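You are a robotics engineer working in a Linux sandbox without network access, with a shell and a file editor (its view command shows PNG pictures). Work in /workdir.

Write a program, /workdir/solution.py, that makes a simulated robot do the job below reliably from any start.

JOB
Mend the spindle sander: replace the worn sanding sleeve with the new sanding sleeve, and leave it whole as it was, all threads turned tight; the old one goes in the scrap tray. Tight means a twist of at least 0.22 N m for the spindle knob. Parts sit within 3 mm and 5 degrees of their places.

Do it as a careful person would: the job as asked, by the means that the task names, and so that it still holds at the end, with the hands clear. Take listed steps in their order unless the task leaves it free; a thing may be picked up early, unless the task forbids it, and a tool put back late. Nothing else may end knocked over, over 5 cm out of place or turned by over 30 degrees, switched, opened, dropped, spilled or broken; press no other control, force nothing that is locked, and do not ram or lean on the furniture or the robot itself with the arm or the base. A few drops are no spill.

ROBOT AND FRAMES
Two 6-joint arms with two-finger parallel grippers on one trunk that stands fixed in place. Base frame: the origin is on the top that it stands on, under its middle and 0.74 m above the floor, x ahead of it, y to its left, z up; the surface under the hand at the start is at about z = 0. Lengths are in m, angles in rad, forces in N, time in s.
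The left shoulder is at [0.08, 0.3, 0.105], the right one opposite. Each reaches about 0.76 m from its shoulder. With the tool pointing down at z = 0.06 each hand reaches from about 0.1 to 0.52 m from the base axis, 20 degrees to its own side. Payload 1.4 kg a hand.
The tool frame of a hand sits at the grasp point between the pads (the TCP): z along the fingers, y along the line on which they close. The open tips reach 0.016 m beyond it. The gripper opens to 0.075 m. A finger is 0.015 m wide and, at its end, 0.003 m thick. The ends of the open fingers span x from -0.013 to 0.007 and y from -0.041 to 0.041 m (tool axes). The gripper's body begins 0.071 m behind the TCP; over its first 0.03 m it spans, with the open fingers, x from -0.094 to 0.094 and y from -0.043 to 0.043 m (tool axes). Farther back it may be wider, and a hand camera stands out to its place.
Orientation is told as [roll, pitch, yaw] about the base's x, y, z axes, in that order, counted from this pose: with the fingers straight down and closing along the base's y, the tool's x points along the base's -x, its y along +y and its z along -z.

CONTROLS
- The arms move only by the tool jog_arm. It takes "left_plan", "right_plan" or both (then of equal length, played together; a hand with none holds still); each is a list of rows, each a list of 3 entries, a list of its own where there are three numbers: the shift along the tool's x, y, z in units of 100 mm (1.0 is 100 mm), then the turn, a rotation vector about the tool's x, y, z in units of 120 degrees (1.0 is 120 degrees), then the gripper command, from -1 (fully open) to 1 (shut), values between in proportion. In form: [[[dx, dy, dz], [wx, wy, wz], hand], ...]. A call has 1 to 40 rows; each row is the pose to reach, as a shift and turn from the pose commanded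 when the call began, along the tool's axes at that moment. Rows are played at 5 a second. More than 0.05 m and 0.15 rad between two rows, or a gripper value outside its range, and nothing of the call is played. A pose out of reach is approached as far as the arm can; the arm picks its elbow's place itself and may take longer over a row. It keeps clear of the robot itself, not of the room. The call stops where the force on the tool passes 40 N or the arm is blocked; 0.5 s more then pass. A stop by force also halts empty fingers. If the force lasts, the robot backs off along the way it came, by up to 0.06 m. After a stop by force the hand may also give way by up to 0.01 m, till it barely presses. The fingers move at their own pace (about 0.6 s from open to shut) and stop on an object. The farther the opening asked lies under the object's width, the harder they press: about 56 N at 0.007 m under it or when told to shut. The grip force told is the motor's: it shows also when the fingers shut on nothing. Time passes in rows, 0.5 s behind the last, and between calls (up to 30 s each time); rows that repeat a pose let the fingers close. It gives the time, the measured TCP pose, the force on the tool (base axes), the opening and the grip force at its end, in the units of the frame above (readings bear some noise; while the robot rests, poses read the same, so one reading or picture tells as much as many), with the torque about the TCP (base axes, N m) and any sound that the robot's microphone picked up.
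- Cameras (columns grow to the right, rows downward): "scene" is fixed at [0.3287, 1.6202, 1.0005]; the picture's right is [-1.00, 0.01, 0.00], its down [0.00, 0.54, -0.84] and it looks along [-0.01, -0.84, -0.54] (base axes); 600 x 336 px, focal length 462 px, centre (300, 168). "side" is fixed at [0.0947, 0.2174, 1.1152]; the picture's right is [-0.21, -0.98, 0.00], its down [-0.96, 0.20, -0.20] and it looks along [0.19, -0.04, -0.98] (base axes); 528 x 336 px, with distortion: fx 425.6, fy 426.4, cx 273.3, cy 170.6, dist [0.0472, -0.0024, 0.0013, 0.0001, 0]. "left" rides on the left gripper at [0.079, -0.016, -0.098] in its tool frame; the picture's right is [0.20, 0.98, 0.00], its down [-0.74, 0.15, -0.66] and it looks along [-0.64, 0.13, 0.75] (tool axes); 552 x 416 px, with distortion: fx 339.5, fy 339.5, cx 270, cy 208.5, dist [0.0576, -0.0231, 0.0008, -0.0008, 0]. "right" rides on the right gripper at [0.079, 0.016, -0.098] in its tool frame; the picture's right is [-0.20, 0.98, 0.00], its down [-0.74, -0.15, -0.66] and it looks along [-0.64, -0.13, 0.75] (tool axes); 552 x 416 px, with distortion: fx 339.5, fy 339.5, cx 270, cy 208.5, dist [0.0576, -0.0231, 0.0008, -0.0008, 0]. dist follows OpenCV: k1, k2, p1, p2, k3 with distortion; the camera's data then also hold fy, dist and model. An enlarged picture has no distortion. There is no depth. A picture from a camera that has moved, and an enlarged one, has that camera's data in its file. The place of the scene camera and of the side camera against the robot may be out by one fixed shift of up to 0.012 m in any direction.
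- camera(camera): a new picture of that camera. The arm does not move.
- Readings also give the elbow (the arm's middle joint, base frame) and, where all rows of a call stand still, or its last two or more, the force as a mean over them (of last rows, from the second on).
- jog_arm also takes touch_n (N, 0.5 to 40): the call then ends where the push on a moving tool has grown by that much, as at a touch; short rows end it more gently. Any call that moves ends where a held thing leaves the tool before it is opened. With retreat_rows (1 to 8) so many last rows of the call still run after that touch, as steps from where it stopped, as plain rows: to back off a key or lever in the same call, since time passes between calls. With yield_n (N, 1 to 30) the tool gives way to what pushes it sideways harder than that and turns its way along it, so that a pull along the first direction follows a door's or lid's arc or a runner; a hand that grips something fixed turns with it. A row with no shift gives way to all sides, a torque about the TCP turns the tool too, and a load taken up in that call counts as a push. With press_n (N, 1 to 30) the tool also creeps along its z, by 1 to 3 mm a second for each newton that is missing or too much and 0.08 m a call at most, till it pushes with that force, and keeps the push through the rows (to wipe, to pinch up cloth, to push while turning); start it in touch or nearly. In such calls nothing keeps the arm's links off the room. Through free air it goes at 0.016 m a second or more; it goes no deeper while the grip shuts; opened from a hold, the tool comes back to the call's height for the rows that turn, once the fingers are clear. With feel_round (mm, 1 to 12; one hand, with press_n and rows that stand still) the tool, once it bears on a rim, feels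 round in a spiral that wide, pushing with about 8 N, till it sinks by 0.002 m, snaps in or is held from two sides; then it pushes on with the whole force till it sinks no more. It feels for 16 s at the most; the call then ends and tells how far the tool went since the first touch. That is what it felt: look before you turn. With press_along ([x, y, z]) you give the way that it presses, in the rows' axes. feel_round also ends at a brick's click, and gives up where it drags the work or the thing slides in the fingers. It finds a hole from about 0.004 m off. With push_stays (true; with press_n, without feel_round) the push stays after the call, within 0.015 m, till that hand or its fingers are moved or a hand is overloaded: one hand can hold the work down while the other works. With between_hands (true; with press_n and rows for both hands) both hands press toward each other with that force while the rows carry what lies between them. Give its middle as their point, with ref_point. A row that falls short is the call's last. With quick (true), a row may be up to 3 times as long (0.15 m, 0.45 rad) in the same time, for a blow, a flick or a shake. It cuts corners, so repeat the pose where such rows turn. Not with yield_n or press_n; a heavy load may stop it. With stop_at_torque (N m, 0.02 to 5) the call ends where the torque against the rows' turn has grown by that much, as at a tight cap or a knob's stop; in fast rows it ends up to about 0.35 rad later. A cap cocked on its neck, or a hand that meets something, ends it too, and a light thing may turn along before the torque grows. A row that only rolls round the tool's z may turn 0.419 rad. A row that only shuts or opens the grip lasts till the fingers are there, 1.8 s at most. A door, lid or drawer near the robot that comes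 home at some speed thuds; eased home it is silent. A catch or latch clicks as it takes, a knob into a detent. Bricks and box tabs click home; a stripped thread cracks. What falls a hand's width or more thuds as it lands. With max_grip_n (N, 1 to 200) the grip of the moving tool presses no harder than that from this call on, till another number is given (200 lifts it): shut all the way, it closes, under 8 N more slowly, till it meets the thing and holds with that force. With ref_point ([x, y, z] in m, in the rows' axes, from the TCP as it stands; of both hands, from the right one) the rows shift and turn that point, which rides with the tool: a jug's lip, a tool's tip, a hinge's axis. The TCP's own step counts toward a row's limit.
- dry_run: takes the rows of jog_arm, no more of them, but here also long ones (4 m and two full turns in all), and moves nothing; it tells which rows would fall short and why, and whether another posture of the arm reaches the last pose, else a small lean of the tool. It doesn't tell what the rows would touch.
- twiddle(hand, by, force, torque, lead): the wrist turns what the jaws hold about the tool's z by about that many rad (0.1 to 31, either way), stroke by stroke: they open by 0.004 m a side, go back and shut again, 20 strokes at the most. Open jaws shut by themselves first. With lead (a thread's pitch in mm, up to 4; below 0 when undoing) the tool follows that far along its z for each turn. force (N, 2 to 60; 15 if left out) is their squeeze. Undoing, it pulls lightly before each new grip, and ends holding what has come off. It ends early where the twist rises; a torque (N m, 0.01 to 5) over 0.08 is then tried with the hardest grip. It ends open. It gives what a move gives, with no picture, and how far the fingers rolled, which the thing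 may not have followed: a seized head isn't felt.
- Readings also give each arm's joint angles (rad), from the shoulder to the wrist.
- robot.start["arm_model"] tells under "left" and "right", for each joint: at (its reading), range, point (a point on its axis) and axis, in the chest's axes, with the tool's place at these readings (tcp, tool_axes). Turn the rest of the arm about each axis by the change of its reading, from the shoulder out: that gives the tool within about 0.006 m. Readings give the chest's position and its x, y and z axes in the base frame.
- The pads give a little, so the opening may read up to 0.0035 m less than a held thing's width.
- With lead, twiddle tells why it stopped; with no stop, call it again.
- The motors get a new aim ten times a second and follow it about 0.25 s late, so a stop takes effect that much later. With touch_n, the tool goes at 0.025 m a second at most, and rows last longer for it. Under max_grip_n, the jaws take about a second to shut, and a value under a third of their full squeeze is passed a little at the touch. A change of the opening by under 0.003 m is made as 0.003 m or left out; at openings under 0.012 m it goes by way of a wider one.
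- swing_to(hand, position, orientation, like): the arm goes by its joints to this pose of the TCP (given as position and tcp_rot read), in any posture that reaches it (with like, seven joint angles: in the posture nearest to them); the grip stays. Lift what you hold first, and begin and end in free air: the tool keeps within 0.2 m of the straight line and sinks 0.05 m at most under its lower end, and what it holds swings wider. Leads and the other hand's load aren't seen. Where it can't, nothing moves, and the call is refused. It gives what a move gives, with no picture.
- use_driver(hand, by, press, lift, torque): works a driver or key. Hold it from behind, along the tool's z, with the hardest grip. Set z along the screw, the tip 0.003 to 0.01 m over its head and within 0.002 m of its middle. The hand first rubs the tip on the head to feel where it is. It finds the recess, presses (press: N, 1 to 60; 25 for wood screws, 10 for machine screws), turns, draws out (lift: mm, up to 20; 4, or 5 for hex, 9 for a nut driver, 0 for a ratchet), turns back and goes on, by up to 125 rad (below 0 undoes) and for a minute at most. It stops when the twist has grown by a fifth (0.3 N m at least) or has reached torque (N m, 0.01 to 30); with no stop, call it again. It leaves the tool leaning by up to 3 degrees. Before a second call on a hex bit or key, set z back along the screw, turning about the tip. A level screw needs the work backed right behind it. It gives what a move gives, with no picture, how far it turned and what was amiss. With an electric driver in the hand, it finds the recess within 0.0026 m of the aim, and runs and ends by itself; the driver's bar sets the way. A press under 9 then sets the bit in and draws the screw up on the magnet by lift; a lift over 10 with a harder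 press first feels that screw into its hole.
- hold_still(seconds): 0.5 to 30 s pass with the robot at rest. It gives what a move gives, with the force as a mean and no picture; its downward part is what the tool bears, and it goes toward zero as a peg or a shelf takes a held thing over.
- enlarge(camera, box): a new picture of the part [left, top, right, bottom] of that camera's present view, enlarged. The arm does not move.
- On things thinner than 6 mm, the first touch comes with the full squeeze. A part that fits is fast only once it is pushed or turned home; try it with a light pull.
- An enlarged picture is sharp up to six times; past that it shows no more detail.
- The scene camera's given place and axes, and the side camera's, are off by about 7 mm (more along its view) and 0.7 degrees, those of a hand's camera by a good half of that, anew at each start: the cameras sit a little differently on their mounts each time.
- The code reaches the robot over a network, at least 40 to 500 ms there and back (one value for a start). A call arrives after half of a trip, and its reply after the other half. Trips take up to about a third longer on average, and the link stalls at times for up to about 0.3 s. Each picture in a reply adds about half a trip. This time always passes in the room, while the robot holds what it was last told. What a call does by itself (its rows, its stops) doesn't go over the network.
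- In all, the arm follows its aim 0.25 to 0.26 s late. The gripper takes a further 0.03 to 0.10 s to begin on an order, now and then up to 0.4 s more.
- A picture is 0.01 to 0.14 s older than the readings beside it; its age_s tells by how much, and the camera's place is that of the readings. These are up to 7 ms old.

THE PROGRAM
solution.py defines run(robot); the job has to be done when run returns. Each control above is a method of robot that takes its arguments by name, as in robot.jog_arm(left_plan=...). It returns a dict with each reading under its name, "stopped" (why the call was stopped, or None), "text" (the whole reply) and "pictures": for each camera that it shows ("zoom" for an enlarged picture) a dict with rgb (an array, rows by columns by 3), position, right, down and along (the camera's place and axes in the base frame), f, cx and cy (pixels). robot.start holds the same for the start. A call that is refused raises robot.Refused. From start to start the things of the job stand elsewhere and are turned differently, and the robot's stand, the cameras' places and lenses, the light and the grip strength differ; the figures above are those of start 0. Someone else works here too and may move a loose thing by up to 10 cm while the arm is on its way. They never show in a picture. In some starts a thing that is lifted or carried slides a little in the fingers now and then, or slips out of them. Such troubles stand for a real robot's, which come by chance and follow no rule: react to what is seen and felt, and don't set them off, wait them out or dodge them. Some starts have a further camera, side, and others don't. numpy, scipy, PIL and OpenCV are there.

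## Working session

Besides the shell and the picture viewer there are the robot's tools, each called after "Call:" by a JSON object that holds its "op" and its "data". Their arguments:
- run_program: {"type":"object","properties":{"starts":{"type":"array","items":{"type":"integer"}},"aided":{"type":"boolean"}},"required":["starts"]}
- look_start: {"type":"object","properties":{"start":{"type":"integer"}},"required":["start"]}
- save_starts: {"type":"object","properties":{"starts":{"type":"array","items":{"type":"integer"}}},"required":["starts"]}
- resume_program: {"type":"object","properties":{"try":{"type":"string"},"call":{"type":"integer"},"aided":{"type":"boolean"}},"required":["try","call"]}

Start 0 reads:
time: 0.0
left_position: [0.3969, 0.2967, 0.114]
left_tcp_rot: [-0.005, 0.024, -0.002]
left_wrist_force: [-0.2, -0.4, -0.3]
left_torque: [-0.03, 0.0, -0.01]
left_gripper_width: 0.075
left_gripper_force: 0.1
left_joint angles: [0.007, 0.449, 0.0, 1.321, 1.396, 1.566, 0.005]
left_elbow: [0.1951, 0.2991, 0.3429]
right_position: [0.3978, -0.2966, 0.1206]
right_tcp_rot: [0.005, 0.028, 0.004]
right_wrist_force: [0.2, 0.6, 0.0]
right_torque: [-0.03, -0.01, 0.0]
right_gripper_width: 0.075
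right_gripper_force: 0.0
right_joint angles: [0.007, 0.459, 0.0, 1.281, 1.429, 1.566, 0.002]
right_elbow: [0.1971, -0.299, 0.3422]
chest position: [-0.0001, 0.0, 0.1051]
chest axes: [[1.0, 0.0, 0.0], [0.0, 1.0, 0.0], [0.0, 0.0, 1.0]]
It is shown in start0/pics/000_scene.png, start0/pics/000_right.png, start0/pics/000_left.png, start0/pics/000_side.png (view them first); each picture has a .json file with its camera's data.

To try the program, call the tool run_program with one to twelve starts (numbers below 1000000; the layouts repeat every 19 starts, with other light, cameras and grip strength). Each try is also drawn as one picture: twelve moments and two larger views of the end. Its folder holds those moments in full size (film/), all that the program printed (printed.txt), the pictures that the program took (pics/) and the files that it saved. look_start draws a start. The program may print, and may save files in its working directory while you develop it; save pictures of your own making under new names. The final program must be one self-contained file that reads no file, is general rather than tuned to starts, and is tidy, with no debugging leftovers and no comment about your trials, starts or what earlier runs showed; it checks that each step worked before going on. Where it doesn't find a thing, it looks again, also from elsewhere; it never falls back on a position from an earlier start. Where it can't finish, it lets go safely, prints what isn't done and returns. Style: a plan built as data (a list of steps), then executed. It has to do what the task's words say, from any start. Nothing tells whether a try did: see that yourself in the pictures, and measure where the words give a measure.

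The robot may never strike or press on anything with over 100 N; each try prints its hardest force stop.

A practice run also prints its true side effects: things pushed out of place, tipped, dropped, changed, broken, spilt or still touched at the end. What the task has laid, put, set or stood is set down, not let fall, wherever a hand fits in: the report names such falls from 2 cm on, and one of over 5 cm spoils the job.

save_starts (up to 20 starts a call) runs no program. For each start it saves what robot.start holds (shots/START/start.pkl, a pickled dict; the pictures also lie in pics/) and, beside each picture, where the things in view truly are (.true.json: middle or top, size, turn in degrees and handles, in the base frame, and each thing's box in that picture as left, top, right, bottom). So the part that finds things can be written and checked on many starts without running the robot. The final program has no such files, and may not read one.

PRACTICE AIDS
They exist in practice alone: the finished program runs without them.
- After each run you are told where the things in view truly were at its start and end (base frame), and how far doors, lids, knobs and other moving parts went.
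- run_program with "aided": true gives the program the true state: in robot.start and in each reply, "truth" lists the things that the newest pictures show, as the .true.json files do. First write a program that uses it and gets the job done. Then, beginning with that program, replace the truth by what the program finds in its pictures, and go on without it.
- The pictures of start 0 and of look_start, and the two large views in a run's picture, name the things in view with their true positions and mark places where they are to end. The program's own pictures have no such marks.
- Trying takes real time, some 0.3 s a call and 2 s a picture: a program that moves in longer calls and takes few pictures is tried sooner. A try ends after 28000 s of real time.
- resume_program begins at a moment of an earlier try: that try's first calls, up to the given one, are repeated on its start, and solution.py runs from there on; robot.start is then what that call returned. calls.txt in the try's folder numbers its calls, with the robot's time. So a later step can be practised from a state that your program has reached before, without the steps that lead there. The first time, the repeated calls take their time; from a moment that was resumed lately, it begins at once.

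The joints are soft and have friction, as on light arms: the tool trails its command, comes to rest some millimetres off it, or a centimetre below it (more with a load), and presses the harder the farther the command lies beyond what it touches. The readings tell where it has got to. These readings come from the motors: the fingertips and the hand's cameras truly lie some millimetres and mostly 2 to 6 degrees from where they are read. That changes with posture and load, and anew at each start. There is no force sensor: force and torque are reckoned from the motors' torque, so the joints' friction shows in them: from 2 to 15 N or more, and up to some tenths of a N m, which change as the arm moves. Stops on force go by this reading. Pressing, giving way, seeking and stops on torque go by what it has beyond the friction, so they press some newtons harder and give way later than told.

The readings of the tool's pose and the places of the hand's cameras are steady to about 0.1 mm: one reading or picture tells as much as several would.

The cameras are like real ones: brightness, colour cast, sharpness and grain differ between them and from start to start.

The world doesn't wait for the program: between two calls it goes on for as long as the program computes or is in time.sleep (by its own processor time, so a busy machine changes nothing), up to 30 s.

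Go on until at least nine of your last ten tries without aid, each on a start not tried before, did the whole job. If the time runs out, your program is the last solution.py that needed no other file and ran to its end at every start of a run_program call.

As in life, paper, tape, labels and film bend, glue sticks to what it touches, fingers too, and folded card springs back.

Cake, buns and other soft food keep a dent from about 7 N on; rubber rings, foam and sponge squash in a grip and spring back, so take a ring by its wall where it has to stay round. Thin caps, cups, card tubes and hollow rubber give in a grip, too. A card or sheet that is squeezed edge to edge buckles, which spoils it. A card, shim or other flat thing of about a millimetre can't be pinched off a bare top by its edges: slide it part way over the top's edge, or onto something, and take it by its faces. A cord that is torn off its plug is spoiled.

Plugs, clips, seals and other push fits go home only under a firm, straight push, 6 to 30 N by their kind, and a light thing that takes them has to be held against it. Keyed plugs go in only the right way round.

```bash
cd /workdir; ls -laR . | head -60; for f in start0/pics/*.json; do echo $f; cat $f; echo; done; nproc; free -g; python3 -V; python3 -c "import cv2, scipy, numpy; print(cv2.__version__, scipy.__version__, numpy.__version__)"
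```

```text
.:
total 16
drwxr-xr-x  4 agent agent 4096 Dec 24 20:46 .
drwxr-xr-x 22 root  root  4096 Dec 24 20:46 ..
drwxr-xr-x  2 agent agent 4096 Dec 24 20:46 pics
drwxr-xr-x  3 agent agent 4096 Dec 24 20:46 start0

./pics:
total 8
drwxr-xr-x 2 agent agent 4096 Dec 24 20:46 .
drwxr-xr-x 4 agent agent 4096 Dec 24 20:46 ..

./start0:
total 12
drwxr-xr-x 3 agent agent 4096 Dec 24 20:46 .
drwxr-xr-x 4 agent agent 4096 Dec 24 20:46 ..
drwxr-xr-x 2 agent agent 4096 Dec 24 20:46 pics

./start0/pics:
total 1104
drwxr-xr-x 2 agent agent   4096 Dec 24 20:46 .
drwxr-xr-x 3 agent agent   4096 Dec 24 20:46 ..
-rw-r--r-- 1 agent agent    276 Jan  1  1970 000_left.json
-rw-r--r-- 1 agent agent 237215 Jan  1  1970 000_left.png
-rw-r--r-- 1 agent agent    278 Jan  1  1970 000_right.json
-rw-r--r-- 1 agent agent 300297 Jan  1  1970 000_right.png
-rw-r--r-- 1 agent agent    195 Jan  1  1970 000_scene.json
-rw-r--r-- 1 agent agent 309613 Jan  1  1970 000_scene.png
-rw-r--r-- 1 agent agent    272 Jan  1  1970 000_side.json
-rw-r--r-- 1 agent agent 250818 Jan  1  1970 000_side.png
start0/pics/000_left.json
{"position": [0.3204, 0.2805, 0.2142], "right": [-0.2001, 0.9798, 0.0019], "down": [0.7538, 0.1527, 0.6391], "along": [0.6259, 0.1294, -0.769], "f": 339.5, "cx": 270.0, "cy": 208.5, "fy": 339.5, "dist": [0.0576, -0.0231, 0.0008, -0.0008, 0], "model": "radial", "age_s": 0.048}
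start0/pics/000_right.json
{"position": [0.3228, -0.281, 0.2212], "right": [0.1995, 0.9799, 0.0009], "down": [0.7566, -0.1546, 0.6353], "along": [0.6227, -0.1261, -0.7723], "f": 339.5, "cx": 270.0, "cy": 208.5, "fy": 339.5, "dist": [0.0576, -0.0231, 0.0008, -0.0008, 0], "model": "radial", "age_s": 0.024}
start0/pics/000_scene.json
{"position": [0.3287, 1.6202, 1.0005], "right": [-1.0, 0.0091, 0.0], "down": [0.0049, 0.5428, -0.8399], "along": [-0.0076, -0.8398, -0.5428], "f": 461.6, "cx": 300.0, "cy": 168.0, "age_s": 0.095}
start0/pics/000_side.json
{"position": [0.0947, 0.2174, 1.1152], "right": [-0.2061, -0.9785, 0.0], "down": [-0.959, 0.202, -0.1988], "along": [0.1945, -0.041, -0.98], "f": 425.6, "cx": 273.3, "cy": 170.6, "fy": 426.4, "dist": [0.0472, -0.0024, 0.0013, 0.0001, 0], "model": "radial", "age_s": 0.126}
2
               total        used        free      shared  buff/cache   available
Mem:               3           0           3           0           0           3
Swap:              0           0           0
Python 3.13.15
4.12.0 1.16.1 2.3.5
```

View /workdir/start0/pics/000_scene.png

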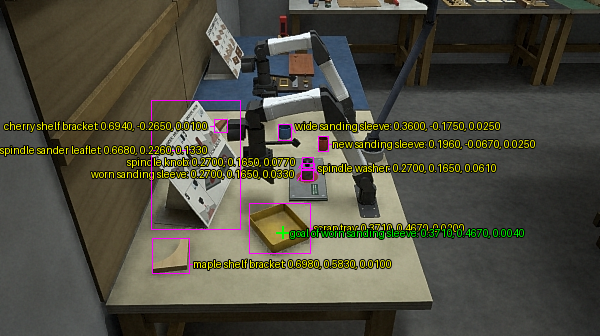

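View /workdir/start0/pics/000_side.png

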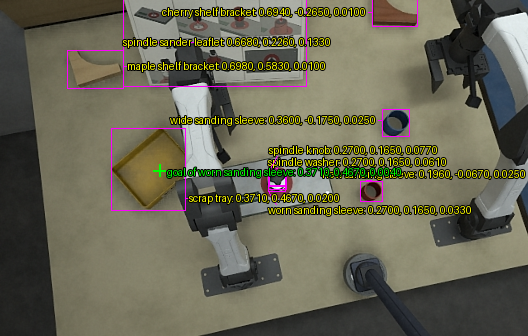

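View /workdir/start0/pics/000_left.png

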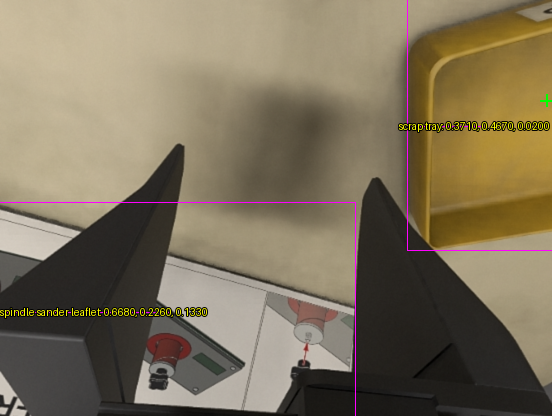

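View /workdir/start0/pics/000_right.png

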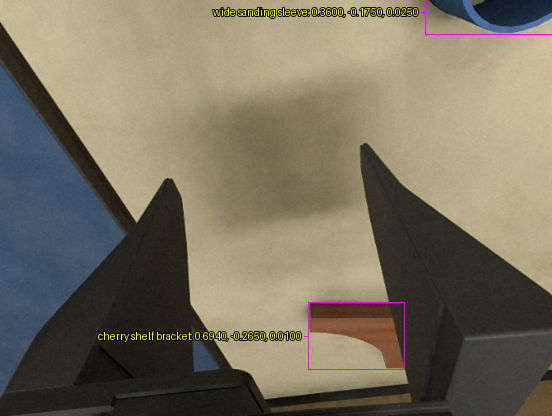

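Call:
{"op": "save_starts", "data": {"starts": [0,1,2,3,4,5,6,7,8,9,10,11,12,13,14,15,16,17,18]}}

```text
shots/0: start.pkl, pics/000_scene.true.json, pics/000_right.true.json, pics/000_left.true.json, pics/000_side.true.json
shots/1: start.pkl, pics/000_scene.true.json, pics/000_right.true.json, pics/000_left.true.json, pics/000_side.true.json
shots/2: start.pkl, pics/000_scene.true.json, pics/000_right.true.json, pics/000_left.true.json, pics/000_side.true.json
shots/3: start.pkl, pics/000_scene.true.json, pics/000_right.true.json, pics/000_left.true.json, pics/000_side.true.json
shots/4: start.pkl, pics/000_scene.true.json, pics/000_right.true.json, pics/000_left.true.json, pics/000_side.true.json
shots/5: start.pkl, pics/000_scene.true.json, pics/000_right.true.json, pics/000_left.true.json, pics/000_side.true.json
shots/6: start.pkl, pics/000_scene.true.json, pics/000_right.true.json, pics/000_left.true.json, pics/000_side.true.json
shots/7: start.pkl, pics/000_scene.true.json, pics/000_right.true.json, pics/000_left.true.json, pics/000_side.true.json
shots/8: start.pkl, pics/000_scene.true.json, pics/000_right.true.json, pics/000_left.true.json, pics/000_side.true.json
shots/9: start.pkl, pics/000_scene.true.json, pics/000_right.true.json, pics/000_left.true.json, pics/000_side.true.json
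shots/10: start.pkl, pics/000_scene.true.json, pics/000_right.true.json, pics/000_left.true.json, pics/000_side.true.json
shots/11: start.pkl, pics/000_scene.true.json, pics/000_right.true.json, pics/000_left.true.json, pics/000_side.true.json
shots/12: start.pkl, pics/000_scene.true.json, pics/000_right.true.json, pics/000_left.true.json, pics/000_side.true.json
shots/13: start.pkl, pics/000_scene.true.json, pics/000_right.true.json, pics/000_left.true.json, pics/000_side.true.json
shots/14: start.pkl, pics/000_scene.true.json, pics/000_right.true.json, pics/000_left.true.json, pics/000_side.true.json
shots/15: start.pkl, pics/000_scene.true.json, pics/000_right.true.json, pics/000_left.true.json, pics/000_side.true.json
shots/16: start.pkl, pics/000_scene.true.json, pics/000_right.true.json, pics/000_left.true.json, pics/000_side.true.json
shots/17: start.pkl, pics/000_scene.true.json, pics/000_right.true.json, pics/000_left.true.json, pics/000_side.true.json
shots/18: start.pkl, pics/000_scene.true.json, pics/000_right.true.json, pics/000_left.true.json, pics/000_side.true.json
```

```bash
cd /workdir; ls -R shots/0; cat shots/0/pics/000_scene.true.json; python3 -c "
import pickle
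s=pickle.load(open('shots/0/start.pkl','rb'))
for k,v in s.items():
    if k=='pictures':
        for c,p in v.items(): print(c,{a:(b if a!='rgb' else b.shape) for a,b in p.items()})
    else: print(k,':',v)
"
```

```text
shots/0:
pics
start.pkl

shots/0/pics:
000_left.json
000_left.png
000_left.true.json
000_right.json
000_right.png
000_right.true.json
000_scene.json
000_scene.png
000_scene.true.json
000_side.json
000_side.png
000_side.true.json
{"time_s": 0.0, "things": [{"name": "new sanding sleeve", "centre": [0.196, -0.067, 0.025], "size": [0.044, 0.044, 0.051], "yaw": 96.0, "tilt": 0, "foot_top_z": [0.0, 0.051], "box": [318, 136, 328, 151]}, {"name": "spindle washer", "centre": [0.27, 0.165, 0.061], "size": [0.047, 0.047, 0.004], "yaw": -90.0, "tilt": 0, "foot_top_z": [0.059, 0.063], "box": [301, 163, 314, 170]}, {"name": "spindle knob", "centre": [0.27, 0.165, 0.077], "size": [0.04, 0.04, 0.028], "yaw": -90.0, "tilt": 0, "foot_top_z": [0.063, 0.091], "box": [302, 157, 313, 167]}, {"name": "worn sanding sleeve", "centre": [0.27, 0.165, 0.033], "size": [0.044, 0.044, 0.051], "yaw": -90.0, "tilt": 0, "foot_top_z": [0.008, 0.059], "box": [301, 169, 313, 180]}, {"name": "scrap tray", "top": [0.371, 0.467, 0.004], "size": [0.156, 0.126], "yaw": -59.0}, {"name": "wide sanding sleeve", "centre": [0.36, -0.175, 0.025], "size": [0.057, 0.057, 0.051], "yaw": -90.0, "tilt": 0, "foot_top_z": [0.0, 0.051], "box": [278, 124, 291, 140]}, {"name": "scrap tray", "centre": [0.371, 0.467, 0.02], "size": [0.17, 0.14, 0.04], "yaw": -59.0, "tilt": 0, "foot_top_z": [0.0, 0.04], "box": [249, 203, 310, 253]}, {"name": "spindle sander leaflet", "centre": [0.668, 0.226, 0.133], "size": [0.42, 0.193, 0.265], "yaw": -99.0, "tilt": 0, "foot_top_z": [0.0, 0.265], "box": [151, 100, 240, 229]}, {"name":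 "cherry shelf bracket", "centre": [0.694, -0.265, 0.01], "size": [0.12, 0.1, 0.019], "yaw": -104.0, "tilt": 0, "foot_top_z": [0.0, 0.019], "box": [214, 119, 227, 132]}, {"name": "maple shelf bracket", "centre": [0.698, 0.583, 0.01], "size": [0.12, 0.1, 0.019], "yaw": -82.0, "tilt": 0, "foot_top_z": [0.0, 0.019], "box": [152, 238, 189, 273]}]}stopped : None
text : time: 0.0
left_position: [0.3969, 0.2967, 0.114]
left_tcp_rot: [-0.005, 0.024, -0.002]
left_wrist_force: [-0.2, -0.4, -0.3]
left_torque: [-0.03, 0.0, -0.01]
left_gripper_width: 0.075
left_gripper_force: 0.1
left_joint angles: [0.007, 0.449, 0.0, 1.321, 1.396, 1.566, 0.005]
left_elbow: [0.1951, 0.2991, 0.3429]
right_position: [0.3978, -0.2966, 0.1206]
right_tcp_rot: [0.005, 0.028, 0.004]
right_wrist_force: [0.2, 0.6, 0.0]
right_torque: [-0.03, -0.01, 0.0]
right_gripper_width: 0.075
right_gripper_force: 0.0
right_joint angles: [0.007, 0.459, 0.0, 1.281, 1.429, 1.566, 0.002]
right_elbow: [0.1971, -0.299, 0.3422]
chest position: [-0.0001, 0.0, 0.1051]
chest axes: [[1.0, 0.0, 0.0], [0.0, 1.0, 0.0], [0.0, 0.0, 1.0]]
time : 0.0
left_position : [0.3969, 0.2967, 0.114]
left_tcp_rot : [-0.005, 0.024, -0.002]
left_wrist_force : [-0.2, -0.4, -0.3]
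left_torque : [-0.03, 0.0, -0.01]
left_gripper_width : 0.075
left_gripper_force : 0.1
left_joint angles : [0.007, 0.449, 0.0, 1.321, 1.396, 1.566, 0.005]
left_elbow : [0.1951, 0.2991, 0.3429]
right_position : [0.3978, -0.2966, 0.1206]
right_tcp_rot : [0.005, 0.028, 0.004]
right_wrist_force : [0.2, 0.6, 0.0]
right_torque : [-0.03, -0.01, 0.0]
right_gripper_width : 0.075
right_gripper_force : 0.0
right_joint angles : [0.007, 0.459, 0.0, 1.281, 1.429, 1.566, 0.002]
right_elbow : [0.1971, -0.299, 0.3422]
chest position : [-0.0001, 0.0, 0.1051]
chest axes : [[1.0, 0.0, 0.0], [0.0, 1.0, 0.0], [0.0, 0.0, 1.0]]
scene {'position': array([0.3287, 1.6202, 1.0005]), 'right': array([-1.    ,  0.0091,  0.    ]), 'down': array([ 0.0049,  0.5428, -0.8399]), 'along': array([-0.0076, -0.8398, -0.5428]), 'f': 461.6, 'cx': 300.0, 'cy': 168.0, 'age_s': 0.095, 'rgb': (336, 600, 3)}
right {'position': array([ 0.3228, -0.281 ,  0.2212]), 'right': array([1.995e-01, 9.799e-01, 9.000e-04]), 'down': array([ 0.7566, -0.1546,  0.6353]), 'along': array([ 0.6227, -0.1261, -0.7723]), 'f': 339.5, 'cx': 270.0, 'cy': 208.5, 'fy': 339.5, 'dist': array([ 0.0576, -0.0231,  0.0008, -0.0008,  0.    ]), 'model': 'radial', 'age_s': 0.024, 'rgb': (416, 552, 3)}
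left {'position': array([0.3204, 0.2805, 0.2142]), 'right': array([-0.2001,  0.9798,  0.0019]), 'down': array([0.7538, 0.1527, 0.6391]), 'along': array([ 0.6259,  0.1294, -0.769 ]), 'f': 339.5, 'cx': 270.0, 'cy': 208.5, 'fy': 339.5, 'dist': array([ 0.0576, -0.0231,  0.0008, -0.0008,  0.    ]), 'model': 'radial', 'age_s': 0.048, 'rgb': (416, 552, 3)}
side {'position': array([0.0947, 0.2174, 1.1152]), 'right': array([-0.2061, -0.9785,  0.    ]), 'down': array([-0.959 ,  0.202 , -0.1988]), 'along': array([ 0.1945, -0.041 , -0.98  ]), 'f': 425.6, 'cx': 273.3, 'cy': 170.6, 'fy': 426.4, 'dist': array([ 0.0472, -0.0024,  0.0013,  0.0001,  0.    ]), 'model': 'radial', 'age_s': 0.126, 'rgb': (336, 528, 3)}
arm_model : {'left': {'at': [0.00663, 0.44942, 0.0, 1.32034, 1.39557, 1.56626, 0.00454], 'range': [[-2.58309, 3.01942], [-1.53589, 2.05949], [0.0, 0.0], [0.03491, 3.05433], [-1.53589, 1.53589], [0.03491, 3.10669], [-2.05949, 2.05949]], 'point': [[0.06, 0.3, -0.0409], [0.08, 0.2998, 0.0], [0.08, 0.2998, 0.0], [0.1947, 0.2991, 0.2378], [0.4467, 0.2974, 0.2482], [0.4844, 0.2972, 0.1733], [0.4441, 0.2973, 0.1389]], 'axis': [[0.0, 0.0, -1.0], [0.0066, 1.0, 0.0], [0.0, 0.0, 0.0], [0.0066, 1.0, 0.0], [0.0066, 1.0, 0.0], [0.9997, -0.0066, -0.0237], [0.0238, 0.0043, 0.9997]], 'slides': [False, False, False, False, False, False, False], 'tcp': [0.397, 0.2968, 0.009], 'tool_axes': [[-0.9997, 0.0021, 0.0237], [0.002, 1.0, -0.0044], [-0.0238, -0.0043, -0.9997]]}, 'right': {'at': [0.00681, 0.45937, 0.0, 1.2802, 1.42995, 1.56556, 0.00244], 'range': [[-2.58309, 3.01942], [-1.53589, 2.05949], [0.0, 0.0], [0.03491, 3.05433], [-1.53589, 1.53589], [0.03491, 3.10669], [-2.05949, 2.05949]], 'point': [[0.06, -0.3, -0.0409], [0.08, -0.2998, 0.0], [0.08, -0.2998, 0.0], [0.197, -0.299, 0.2367], [0.4486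, -0.2973, 0.2547], [0.4861, -0.2971, 0.1796], [0.4456, -0.2972, 0.1454]], 'axis': [[0.0, 0.0, 1.0], [-0.0068, 1.0, 0.0], [0.0, 0.0, 0.0], [-0.0068, 1.0, 0.0], [-0.0068, 1.0, 0.0], [-0.9996, -0.0068, 0.0279], [-0.028, 0.005, -0.9996]], 'slides': [False, False, False, False, False, False, False], 'tcp': [0.3979, -0.2967, 0.0157], 'tool_axes': [[-0.9996, -0.0043, 0.0279], [-0.0041, 1.0, 0.0052], [-0.028, 0.005, -0.9996]]}}
```

```bash
cd /workdir; mkdir -p dev; cat > dev/lay.py <<'E'
import json,pickle,glob,numpy as np
for i in range(19):
    s=pickle.load(open(f'shots/{i}/start.pkl','rb'))
    T={}
    for f in glob.glob(f'shots/{i}/pics/*.true.json'):
        for t in json.load(open(f))['things']:
            if 'centre' in t: T[t['name']]=t
    print('==',i,list(s['pictures']), s['left_position'],s['right_position'],s['chest position'], s['pictures']['scene']['position'], s['pictures']['scene']['f'],s['pictures']['scene']['rgb'].shape)
    for n,t in sorted(T.items()): print('    ',n,t['centre'],t['size'],t['yaw'],t['foot_top_z'])
E
python3 dev/lay.py
```

```text
== 0 ['scene', 'right', 'left', 'side'] [0.3969, 0.2967, 0.114] [0.3978, -0.2966, 0.1206] [-0.0001, 0.0, 0.1051] [0.3287 1.6202 1.0005] 461.6 (336, 600, 3)
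     cherry shelf bracket [0.694, -0.265, 0.01] [0.12, 0.1, 0.019] -104.0 [0.0, 0.019]
     maple shelf bracket [0.698, 0.583, 0.01] [0.12, 0.1, 0.019] -82.0 [0.0, 0.019]
     new sanding sleeve [0.196, -0.067, 0.025] [0.044, 0.044, 0.051] 96.0 [0.0, 0.051]
     scrap tray [0.371, 0.467, 0.02] [0.17, 0.14, 0.04] -59.0 [0.0, 0.04]
     spindle knob [0.27, 0.165, 0.077] [0.04, 0.04, 0.028] -90.0 [0.063, 0.091]
     spindle sander leaflet [0.668, 0.226, 0.133] [0.42, 0.193, 0.265] -99.0 [0.0, 0.265]
     spindle washer [0.27, 0.165, 0.061] [0.047, 0.047, 0.004] -90.0 [0.059, 0.063]
     wide sanding sleeve [0.36, -0.175, 0.025] [0.057, 0.057, 0.051] -90.0 [0.0, 0.051]
     worn sanding sleeve [0.27, 0.165, 0.033] [0.044, 0.044, 0.051] -90.0 [0.008, 0.059]
== 1 ['scene', 'right', 'left', 'side'] [0.3975, 0.2967, 0.1059] [0.3975, -0.2969, 0.1207] [-0.0003, -0.0, 0.105] [-0.1218  0.6084  0.6246] 461.3 (336, 600, 3)
     cherry shelf bracket [0.694, -0.465, 0.01] [0.12, 0.1, 0.019] -104.0 [0.0, 0.019]
     maple shelf bracket [0.698, 0.383, 0.01] [0.12, 0.1, 0.019] -82.0 [0.0, 0.019]
     new sanding sleeve [0.363, -0.229, 0.025] [0.044, 0.044, 0.051] 152.0 [0.0, 0.051]
     scrap tray [0.354, 0.269, 0.02] [0.17, 0.14, 0.04] -108.0 [0.0, 0.04]
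     spindle knob [0.27, -0.035, 0.077] [0.04, 0.04, 0.028] -90.0 [0.063, 0.091]
     spindle sander leaflet [0.669, -0.039, 0.133] [0.42, 0.193, 0.265] -84.0 [0.0, 0.265]
     spindle washer [0.27, -0.035, 0.061] [0.047, 0.047, 0.004] -90.0 [0.059, 0.063]
     wide sanding sleeve [0.36, -0.375, 0.025] [0.057, 0.057, 0.051] -90.0 [0.0, 0.051]
     worn sanding sleeve [0.27, -0.035, 0.033] [0.044, 0.044, 0.051] -90.0 [0.008, 0.059]
== 2 ['scene', 'right', 'left', 'side'] [0.3971, 0.2972, 0.1146] [0.3963, -0.297, 0.1219] [0.0, 0.0002, 0.105] [-0.3123 -0.4267  0.6196] 461.6 (336, 600, 3)
     cherry shelf bracket [0.694, -0.465, 0.01] [0.12, 0.1, 0.019] -104.0 [0.0, 0.019]
     maple shelf bracket [0.698, 0.383, 0.01] [0.12, 0.1, 0.019] -82.0 [0.0, 0.019]
     new sanding sleeve [0.147, -0.217, 0.025] [0.044, 0.044, 0.051] -80.0 [0.0, 0.051]
     scrap tray [0.252, 0.318, 0.02] [0.17, 0.14, 0.04] -117.0 [0.0, 0.04]
     spindle knob [0.27, -0.035, 0.077] [0.04, 0.04, 0.028] -90.0 [0.063, 0.091]
     spindle sander leaflet [0.632, -0.112, 0.133] [0.42, 0.193, 0.265] -104.0 [0.0, 0.265]
     spindle washer [0.27, -0.035, 0.061] [0.047, 0.047, 0.004] -90.0 [0.059, 0.063]
     wide sanding sleeve [0.36, -0.375, 0.025] [0.057, 0.057, 0.051] -90.0 [0.0, 0.051]
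     worn sanding sleeve [0.27, -0.035, 0.033] [0.044, 0.044, 0.051] -90.0 [0.008, 0.059]
== 3 ['scene', 'right', 'left', 'side'] [0.3983, 0.2966, 0.1129] [0.3976, -0.297, 0.1209] [0.0, 0.0, 0.1051] [-0.359  -0.7734  0.8063] 461.6 (336, 600, 3)
     cherry shelf bracket [0.694, -0.465, 0.01] [0.12, 0.1, 0.019] -104.0 [0.0, 0.019]
     maple shelf bracket [0.698, 0.383, 0.01] [0.12, 0.1, 0.019] -82.0 [0.0, 0.019]
     new sanding sleeve [0.465, -0.195, 0.025] [0.044, 0.044, 0.051] 97.0 [0.0, 0.051]
     scrap tray [0.446, 0.243, 0.02] [0.17, 0.14, 0.04] -85.0 [0.0, 0.04]
     spindle knob [0.27, -0.035, 0.077] [0.04, 0.04, 0.028] -90.0 [0.063, 0.091]
     spindle sander leaflet [0.696, 0.041, 0.133] [0.42, 0.193, 0.265] -90.0 [0.0, 0.265]
     spindle washer [0.27, -0.035, 0.061] [0.047, 0.047, 0.004] -90.0 [0.059, 0.063]
     wide sanding sleeve [0.36, -0.375, 0.025] [0.057, 0.057, 0.051] -90.0 [0.0, 0.051]
     worn sanding sleeve [0.27, -0.035, 0.033] [0.044, 0.044, 0.051] -90.0 [0.008, 0.059]
== 4 ['scene', 'right', 'left', 'side'] [0.3974, 0.2966, 0.1136] [0.398, -0.2971, 0.1203] [0.0, -0.0002, 0.105] [-0.4382  0.4513  0.6951] 461.6 (336, 600, 3)
     cherry shelf bracket [0.694, -0.265, 0.01] [0.12, 0.1, 0.019] -104.0 [0.0, 0.019]
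     maple shelf bracket [0.698, 0.583, 0.01] [0.12, 0.1, 0.019] -82.0 [0.0, 0.019]
     new sanding sleeve [0.295, -0.033, 0.025] [0.044, 0.044, 0.051] -154.0 [0.0, 0.051]
     scrap tray [0.195, 0.511, 0.02] [0.17, 0.14, 0.04] -81.0 [0.0, 0.04]
     spindle knob [0.27, 0.165, 0.077] [0.04, 0.04, 0.028] -90.0 [0.063, 0.091]
     spindle sander leaflet [0.617, 0.12, 0.133] [0.42, 0.193, 0.265] -69.0 [0.0, 0.265]
     spindle washer [0.27, 0.165, 0.061] [0.047, 0.047, 0.004] -90.0 [0.059, 0.063]
     wide sanding sleeve [0.36, -0.175, 0.025] [0.057, 0.057, 0.051] -90.0 [0.0, 0.051]
     worn sanding sleeve [0.27, 0.165, 0.033] [0.044, 0.044, 0.051] -90.0 [0.008, 0.059]
== 5 ['scene', 'right', 'left', 'side'] [0.3988, 0.2969, 0.1182] [0.3984, -0.2971, 0.1203] [-0.0001, -0.0, 0.105] [-0.2065 -0.4775  0.8666] 409.0 (336, 600, 3)
     cherry shelf bracket [0.694, -0.465, 0.01] [0.12, 0.1, 0.019] -104.0 [0.0, 0.019]
     maple shelf bracket [0.698, 0.383, 0.01] [0.12, 0.1, 0.019] -82.0 [0.0, 0.019]
     new sanding sleeve [0.083, -0.132, 0.025] [0.044, 0.044, 0.051] -116.0 [0.0, 0.051]
     scrap tray [0.454, 0.224, 0.02] [0.17, 0.14, 0.04] -92.0 [0.0, 0.04]
     spindle knob [0.27, -0.035, 0.077] [0.04, 0.04, 0.028] -90.0 [0.063, 0.091]
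     spindle sander leaflet [0.644, -0.033, 0.133] [0.42, 0.193, 0.265] -89.0 [0.0, 0.265]
     spindle washer [0.27, -0.035, 0.061] [0.047, 0.047, 0.004] -90.0 [0.059, 0.063]
     wide sanding sleeve [0.36, -0.375, 0.025] [0.057, 0.057, 0.051] -90.0 [0.0, 0.051]
     worn sanding sleeve [0.27, -0.035, 0.033] [0.044, 0.044, 0.051] -90.0 [0.008, 0.059]
== 6 ['scene', 'right', 'left', 'side'] [0.3977, 0.2968, 0.1113] [0.3975, -0.297, 0.1205] [0.0001, 0.0001, 0.1049] [0.0017 0.581  0.8098] 420.8 (336, 600, 3)
     cherry shelf bracket [0.694, -0.565, 0.01] [0.12, 0.1, 0.019] -104.0 [0.0, 0.019]
     maple shelf bracket [0.698, 0.283, 0.01] [0.12, 0.1, 0.019] -82.0 [0.0, 0.019]
     new sanding sleeve [0.283, -0.355, 0.025] [0.044, 0.044, 0.051] -75.0 [0.0, 0.051]
     scrap tray [0.214, 0.207, 0.02] [0.17, 0.14, 0.04] -77.0 [0.0, 0.04]
     spindle knob [0.27, -0.135, 0.077] [0.04, 0.04, 0.028] -90.0 [0.063, 0.091]
     spindle sander leaflet [0.687, -0.256, 0.133] [0.42, 0.193, 0.265] -89.0 [0.0, 0.265]
     spindle washer [0.27, -0.135, 0.061] [0.047, 0.047, 0.004] -90.0 [0.059, 0.063]
     wide sanding sleeve [0.36, -0.475, 0.025] [0.057, 0.057, 0.051] -90.0 [0.0, 0.051]
     worn sanding sleeve [0.27, -0.135, 0.033] [0.044, 0.044, 0.051] -90.0 [0.008, 0.059]
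== 7 ['scene', 'right', 'left', 'side'] [0.3955, 0.2971, 0.1152] [0.3978, -0.2968, 0.1204] [-0.0001, -0.0, 0.105] [-0.2967 -0.4869  1.139 ] 461.6 (336, 600, 3)
     cherry shelf bracket [0.694, -0.265, 0.01] [0.12, 0.1, 0.019] -104.0 [0.0, 0.019]
     maple shelf bracket [0.698, 0.583, 0.01] [0.12, 0.1, 0.019] -82.0 [0.0, 0.019]
     new sanding sleeve [0.25, -0.136, 0.025] [0.044, 0.044, 0.051] -152.0 [0.0, 0.051]
     scrap tray [0.39, 0.397, 0.02] [0.17, 0.14, 0.04] -115.0 [0.0, 0.04]
     spindle knob [0.27, 0.165, 0.077] [0.04, 0.04, 0.028] -90.0 [0.063, 0.091]
     spindle sander leaflet [0.664, 0.174, 0.133] [0.42, 0.193, 0.265] -97.0 [0.0, 0.265]
     spindle washer [0.27, 0.165, 0.061] [0.047, 0.047, 0.004] -90.0 [0.059, 0.063]
     wide sanding sleeve [0.36, -0.175, 0.025] [0.057, 0.057, 0.051] -90.0 [0.0, 0.051]
     worn sanding sleeve [0.27, 0.165, 0.033] [0.044, 0.044, 0.051] -90.0 [0.008, 0.059]
== 8 ['scene', 'right', 'left', 'side'] [0.3966, 0.2971, 0.117] [0.397, -0.2969, 0.1246] [-0.0002, -0.0001, 0.105] [-0.189   0.6444  1.0591] 461.6 (336, 600, 3)
     cherry shelf bracket [0.694, -0.465, 0.01] [0.12, 0.1, 0.019] -104.0 [0.0, 0.019]
     maple shelf bracket [0.698, 0.383, 0.01] [0.12, 0.1, 0.019] -82.0 [0.0, 0.019]
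     new sanding sleeve [0.231, -0.229, 0.025] [0.044, 0.044, 0.051] 23.0 [0.0, 0.051]
     scrap tray [0.368, 0.218, 0.02] [0.17, 0.14, 0.04] -84.0 [0.0, 0.04]
     spindle knob [0.27, -0.035, 0.077] [0.04, 0.04, 0.028] -90.0 [0.063, 0.091]
     spindle sander leaflet [0.675, 0.019, 0.133] [0.42, 0.193, 0.265] -86.0 [0.0, 0.265]
     spindle washer [0.27, -0.035, 0.061] [0.047, 0.047, 0.004] -90.0 [0.059, 0.063]
     wide sanding sleeve [0.36, -0.375, 0.025] [0.057, 0.057, 0.051] -90.0 [0.0, 0.051]
     worn sanding sleeve [0.27, -0.035, 0.033] [0.044, 0.044, 0.051] -90.0 [0.008, 0.059]
== 9 ['scene', 'right', 'left', 'side'] [0.396, 0.2967, 0.1139] [0.3979, -0.2976, 0.1206] [0.0, -0.0001, 0.1051] [0.164  0.5153 0.8613] 366.1 (336, 600, 3)
     cherry shelf bracket [0.694, -0.465, 0.01] [0.12, 0.1, 0.019] -104.0 [0.0, 0.019]
     maple shelf bracket [0.698, 0.383, 0.01] [0.12, 0.1, 0.019] -82.0 [0.0, 0.019]
     new sanding sleeve [0.251, -0.268, 0.025] [0.044, 0.044, 0.051] 44.0 [0.0, 0.051]
     scrap tray [0.3, 0.275, 0.02] [0.17, 0.14, 0.04] -124.0 [0.0, 0.04]
     spindle knob [0.27, -0.035, 0.077] [0.04, 0.04, 0.028] -90.0 [0.063, 0.091]
     spindle sander leaflet [0.663, 0.059, 0.133] [0.42, 0.193, 0.265] -99.0 [0.0, 0.265]
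     spindle washer [0.27, -0.035, 0.061] [0.047, 0.047, 0.004] -90.0 [0.059, 0.063]
     wide sanding sleeve [0.36, -0.375, 0.025] [0.057, 0.057, 0.051] -90.0 [0.0, 0.051]
     worn sanding sleeve [0.27, -0.035, 0.033] [0.044, 0.044, 0.051] -90.0 [0.008, 0.059]
== 10 ['scene', 'right', 'left', 'side'] [0.3959, 0.2971, 0.1203] [0.3978, -0.2969, 0.1247] [0.0, -0.0002, 0.105] [-0.0136  0.7728  1.0655] 461.6 (336, 600, 3)
     cherry shelf bracket [0.694, -0.465, 0.01] [0.12, 0.1, 0.019] -104.0 [0.0, 0.019]
     maple shelf bracket [0.698, 0.383, 0.01] [0.12, 0.1, 0.019] -82.0 [0.0, 0.019]
     new sanding sleeve [0.385, -0.227, 0.025] [0.044, 0.044, 0.051] -79.0 [0.0, 0.051]
     scrap tray [0.457, 0.194, 0.02] [0.17, 0.14, 0.04] -52.0 [0.0, 0.04]
     spindle knob [0.27, -0.035, 0.077] [0.04, 0.04, 0.028] -90.0 [0.063, 0.091]
     spindle sander leaflet [0.691, -0.019, 0.133] [0.42, 0.193, 0.265] -93.0 [0.0, 0.265]
     spindle washer [0.27, -0.035, 0.061] [0.047, 0.047, 0.004] -90.0 [0.059, 0.063]
     wide sanding sleeve [0.36, -0.375, 0.025] [0.057, 0.057, 0.051] -90.0 [0.0, 0.051]
     worn sanding sleeve [0.27, -0.035, 0.033] [0.044, 0.044, 0.051] -90.0 [0.008, 0.059]
== 11 ['scene', 'right', 'left', 'side'] [0.3976, 0.2966, 0.1136] [0.3977, -0.297, 0.1206] [0.0001, -0.0, 0.105] [0.3105 0.9384 0.6854] 388.8 (336, 600, 3)
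     cherry shelf bracket [0.694, -0.265, 0.01] [0.12, 0.1, 0.019] -104.0 [0.0, 0.019]
     maple shelf bracket [0.698, 0.583, 0.01] [0.12, 0.1, 0.019] -82.0 [0.0, 0.019]
     new sanding sleeve [0.178, -0.059, 0.025] [0.044, 0.044, 0.051] 95.0 [0.0, 0.051]
     scrap tray [0.421, 0.449, 0.02] [0.17, 0.14, 0.04] -82.0 [0.0, 0.04]
     spindle knob [0.27, 0.165, 0.077] [0.04, 0.04, 0.028] -90.0 [0.063, 0.091]
     spindle sander leaflet [0.638, 0.266, 0.133] [0.42, 0.193, 0.265] -91.0 [0.0, 0.265]
     spindle washer [0.27, 0.165, 0.061] [0.047, 0.047, 0.004] -90.0 [0.059, 0.063]
     wide sanding sleeve [0.36, -0.175, 0.025] [0.057, 0.057, 0.051] -90.0 [0.0, 0.051]
     worn sanding sleeve [0.27, 0.165, 0.033] [0.044, 0.044, 0.051] -90.0 [0.008, 0.059]
== 12 ['scene', 'right', 'left', 'side'] [0.3069, 0.2973, 0.1173] [0.3977, -0.2972, 0.1209] [0.0, -0.0002, 0.1051] [-0.311   0.244   0.6858] 461.6 (336, 600, 3)
     maple shelf bracket [0.294, 0.41, 0.01] [0.12, 0.1, 0.019] -37.0 [0.0, 0.019]
     new sanding sleeve [0.43, -0.135, 0.025] [0.044, 0.044, 0.051] -46.0 [0.0, 0.051]
     scrap tray [0.245, 0.064, 0.02] [0.17, 0.14, 0.04] -77.0 [0.0, 0.04]
     spindle knob [0.286, -0.187, 0.077] [0.04, 0.04, 0.028] -45.0 [0.063, 0.091]
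     spindle sander leaflet [0.548, 0.155, 0.133] [0.42, 0.193, 0.265] -50.0 [0.0, 0.265]
     spindle washer [0.286, -0.187, 0.061] [0.047, 0.047, 0.004] -45.0 [0.059, 0.063]
     wide sanding sleeve [0.59, -0.364, 0.025] [0.057, 0.057, 0.051] -45.0 [0.0, 0.051]
     worn sanding sleeve [0.286, -0.187, 0.033] [0.044, 0.044, 0.051] -45.0 [0.008, 0.059]
== 13 ['scene', 'right', 'left', 'side'] [0.3966, 0.297, 0.1137] [0.398, -0.2971, 0.1212] [0.0, -0.0001, 0.1051] [0.4369 0.5766 0.7756] 363.1 (336, 600, 3)
     cherry shelf bracket [0.694, -0.465, 0.01] [0.12, 0.1, 0.019] -104.0 [0.0, 0.019]
     maple shelf bracket [0.698, 0.383, 0.01] [0.12, 0.1, 0.019] -82.0 [0.0, 0.019]
     new sanding sleeve [0.437, -0.152, 0.025] [0.044, 0.044, 0.051] -47.0 [0.0, 0.051]
     scrap tray [0.262, 0.253, 0.02] [0.17, 0.14, 0.04] -120.0 [0.0, 0.04]
     spindle knob [0.27, -0.035, 0.077] [0.04, 0.04, 0.028] -90.0 [0.063, 0.091]
     spindle sander leaflet [0.677, 0.072, 0.133] [0.42, 0.193, 0.265] -89.0 [0.0, 0.265]
     spindle washer [0.27, -0.035, 0.061] [0.047, 0.047, 0.004] -90.0 [0.059, 0.063]
     wide sanding sleeve [0.36, -0.375, 0.025] [0.057, 0.057, 0.051] -90.0 [0.0, 0.051]
     worn sanding sleeve [0.27, -0.035, 0.033] [0.044, 0.044, 0.051] -90.0 [0.008, 0.059]
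== 14 ['scene', 'right', 'left', 'side'] [0.3972, 0.2965, 0.1133] [0.398, -0.2972, 0.1204] [-0.0, -0.0002, 0.1049] [-0.2853  0.7219  0.9727] 461.6 (336, 600, 3)
     cherry shelf bracket [0.694, -0.465, 0.01] [0.12, 0.1, 0.019] -104.0 [0.0, 0.019]
     maple shelf bracket [0.698, 0.383, 0.01] [0.12, 0.1, 0.019] -82.0 [0.0, 0.019]
     new sanding sleeve [0.461, -0.058, 0.025] [0.044, 0.044, 0.051] 95.0 [0.0, 0.051]
     scrap tray [0.398, 0.252, 0.02] [0.17, 0.14, 0.04] -52.0 [0.0, 0.04]
     spindle knob [0.27, -0.035, 0.077] [0.04, 0.04, 0.028] -90.0 [0.063, 0.091]
     spindle sander leaflet [0.661, -0.002, 0.133] [0.42, 0.193, 0.265] -78.0 [0.0, 0.265]
     spindle washer [0.27, -0.035, 0.061] [0.047, 0.047, 0.004] -90.0 [0.059, 0.063]
     wide sanding sleeve [0.36, -0.375, 0.025] [0.057, 0.057, 0.051] -90.0 [0.0, 0.051]
     worn sanding sleeve [0.27, -0.035, 0.033] [0.044, 0.044, 0.051] -90.0 [0.008, 0.059]
== 15 ['scene', 'right', 'left', 'side'] [0.3985, 0.2969, 0.1141] [0.3973, -0.2968, 0.121] [0.0002, 0.0001, 0.1051] [-0.6459  0.6352  0.8156] 461.6 (336, 600, 3)
     cherry shelf bracket [0.694, -0.465, 0.01] [0.12, 0.1, 0.019] -104.0 [0.0, 0.019]
     maple shelf bracket [0.698, 0.383, 0.01] [0.12, 0.1, 0.019] -82.0 [0.0, 0.019]
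     new sanding sleeve [0.19, -0.228, 0.025] [0.044, 0.044, 0.051] 14.0 [0.0, 0.051]
     scrap tray [0.441, 0.251, 0.02] [0.17, 0.14, 0.04] -114.0 [0.0, 0.04]
     spindle knob [0.27, -0.035, 0.077] [0.04, 0.04, 0.028] -90.0 [0.063, 0.091]
     spindle sander leaflet [0.596, -0.134, 0.133] [0.42, 0.193, 0.265] -72.0 [0.0, 0.265]
     spindle washer [0.27, -0.035, 0.061] [0.047, 0.047, 0.004] -90.0 [0.059, 0.063]
     wide sanding sleeve [0.36, -0.375, 0.025] [0.057, 0.057, 0.051] -90.0 [0.0, 0.051]
     worn sanding sleeve [0.27, -0.035, 0.033] [0.044, 0.044, 0.051] -90.0 [0.008, 0.059]
== 16 ['scene', 'right', 'left', 'side'] [0.3975, 0.2969, 0.1068] [0.3973, -0.2975, 0.121] [0.0, -0.0001, 0.105] [-0.3706  0.8015  1.4192] 461.6 (336, 600, 3)
     cherry shelf bracket [0.694, -0.465, 0.01] [0.12, 0.1, 0.019] -104.0 [0.0, 0.019]
     maple shelf bracket [0.698, 0.383, 0.01] [0.12, 0.1, 0.019] -82.0 [0.0, 0.019]
     new sanding sleeve [0.429, -0.136, 0.025] [0.044, 0.044, 0.051] -107.0 [0.0, 0.051]
     scrap tray [0.294, 0.287, 0.02] [0.17, 0.14, 0.04] -56.0 [0.0, 0.04]
     spindle knob [0.27, -0.035, 0.077] [0.04, 0.04, 0.028] -90.0 [0.063, 0.091]
     spindle sander leaflet [0.646, 0.012, 0.133] [0.42, 0.193, 0.265] -85.0 [0.0, 0.265]
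     spindle washer [0.27, -0.035, 0.061] [0.047, 0.047, 0.004] -90.0 [0.059, 0.063]
     wide sanding sleeve [0.36, -0.375, 0.025] [0.057, 0.057, 0.051] -90.0 [0.0, 0.051]
     worn sanding sleeve [0.27, -0.035, 0.033] [0.044, 0.044, 0.051] -90.0 [0.008, 0.059]
== 17 ['scene', 'right', 'left', 'side'] [0.3979, 0.2971, 0.1141] [0.3975, -0.297, 0.1209] [-0.0001, 0.0002, 0.1049] [-0.2298  0.7343  1.1181] 461.6 (336, 600, 3)
     cherry shelf bracket [0.694, -0.465, 0.01] [0.12, 0.1, 0.019] -104.0 [0.0, 0.019]
     maple shelf bracket [0.698, 0.383, 0.01] [0.12, 0.1, 0.019] -82.0 [0.0, 0.019]
     new sanding sleeve [0.134, -0.09, 0.025] [0.044, 0.044, 0.051] 77.0 [0.0, 0.051]
     scrap tray [0.413, 0.236, 0.02] [0.17, 0.14, 0.04] -123.0 [0.0, 0.04]
     spindle knob [0.27, -0.035, 0.077] [0.04, 0.04, 0.028] -90.0 [0.063, 0.091]
     spindle sander leaflet [0.647, -0.073, 0.133] [0.42, 0.193, 0.265] -92.0 [0.0, 0.265]
     spindle washer [0.27, -0.035, 0.061] [0.047, 0.047, 0.004] -90.0 [0.059, 0.063]
     wide sanding sleeve [0.36, -0.375, 0.025] [0.057, 0.057, 0.051] -90.0 [0.0, 0.051]
     worn sanding sleeve [0.27, -0.035, 0.033] [0.044, 0.044, 0.051] -90.0 [0.008, 0.059]
== 18 ['scene', 'right', 'left', 'side'] [0.3982, 0.2967, 0.118] [0.3967, -0.297, 0.1233] [-0.0, -0.0, 0.105] [-0.3498  0.7226  1.0218] 461.6 (336, 600, 3)
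     cherry shelf bracket [0.694, -0.465, 0.01] [0.12, 0.1, 0.019] -104.0 [0.0, 0.019]
     maple shelf bracket [0.698, 0.383, 0.01] [0.12, 0.1, 0.019] -82.0 [0.0, 0.019]
     new sanding sleeve [0.13, -0.16, 0.025] [0.044, 0.044, 0.051] 128.0 [0.0, 0.051]
     scrap tray [0.307, 0.244, 0.02] [0.17, 0.14, 0.04] -88.0 [0.0, 0.04]
     spindle knob [0.27, -0.035, 0.077] [0.04, 0.04, 0.028] -90.0 [0.063, 0.091]
     spindle sander leaflet [0.607, -0.083, 0.133] [0.42, 0.193, 0.265] -79.0 [0.0, 0.265]
     spindle washer [0.27, -0.035, 0.061] [0.047, 0.047, 0.004] -90.0 [0.059, 0.063]
     wide sanding sleeve [0.36, -0.375, 0.025] [0.057, 0.057, 0.051] -90.0 [0.0, 0.051]
     worn sanding sleeve [0.27, -0.035, 0.033] [0.044, 0.044, 0.051] -90.0 [0.008, 0.059]
```

```bash
cd /workdir; cat > dev/mont.py <<'E'
import pickle,numpy as np,cv2,sys
def mont(ims,cols):
    h=max(i.shape[0] for i in ims); w=max(i.shape[1] for i in ims)
    rows=(len(ims)+cols-1)//cols
    M=np.zeros((rows*h,cols*w,3),np.uint8)
    for k,i in enumerate(ims):
        r,c=divmod(k,cols); M[r*h:r*h+i.shape[0],c*w:c*w+i.shape[1]]=i
    return M
if __name__=='__main__':
  for cam in ['scene','side']:
    for part,rng in enumerate([range(0,9),range(9,19)]):
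        ims=[]
        for i in rng:
            s=pickle.load(open(f'shots/{i}/start.pkl','rb'))
            im=s['pictures'][cam]['rgb'][:,:,::-1].copy()
            cv2.putText(im,str(i),(5,20),0,0.7,(0,255,0),2)
            ims.append(im)
        cv2.imwrite(f'dev/m_{cam}{part}.png',mont(ims,3))
E
python3 dev/mont.py
```

```text
(no output)
```

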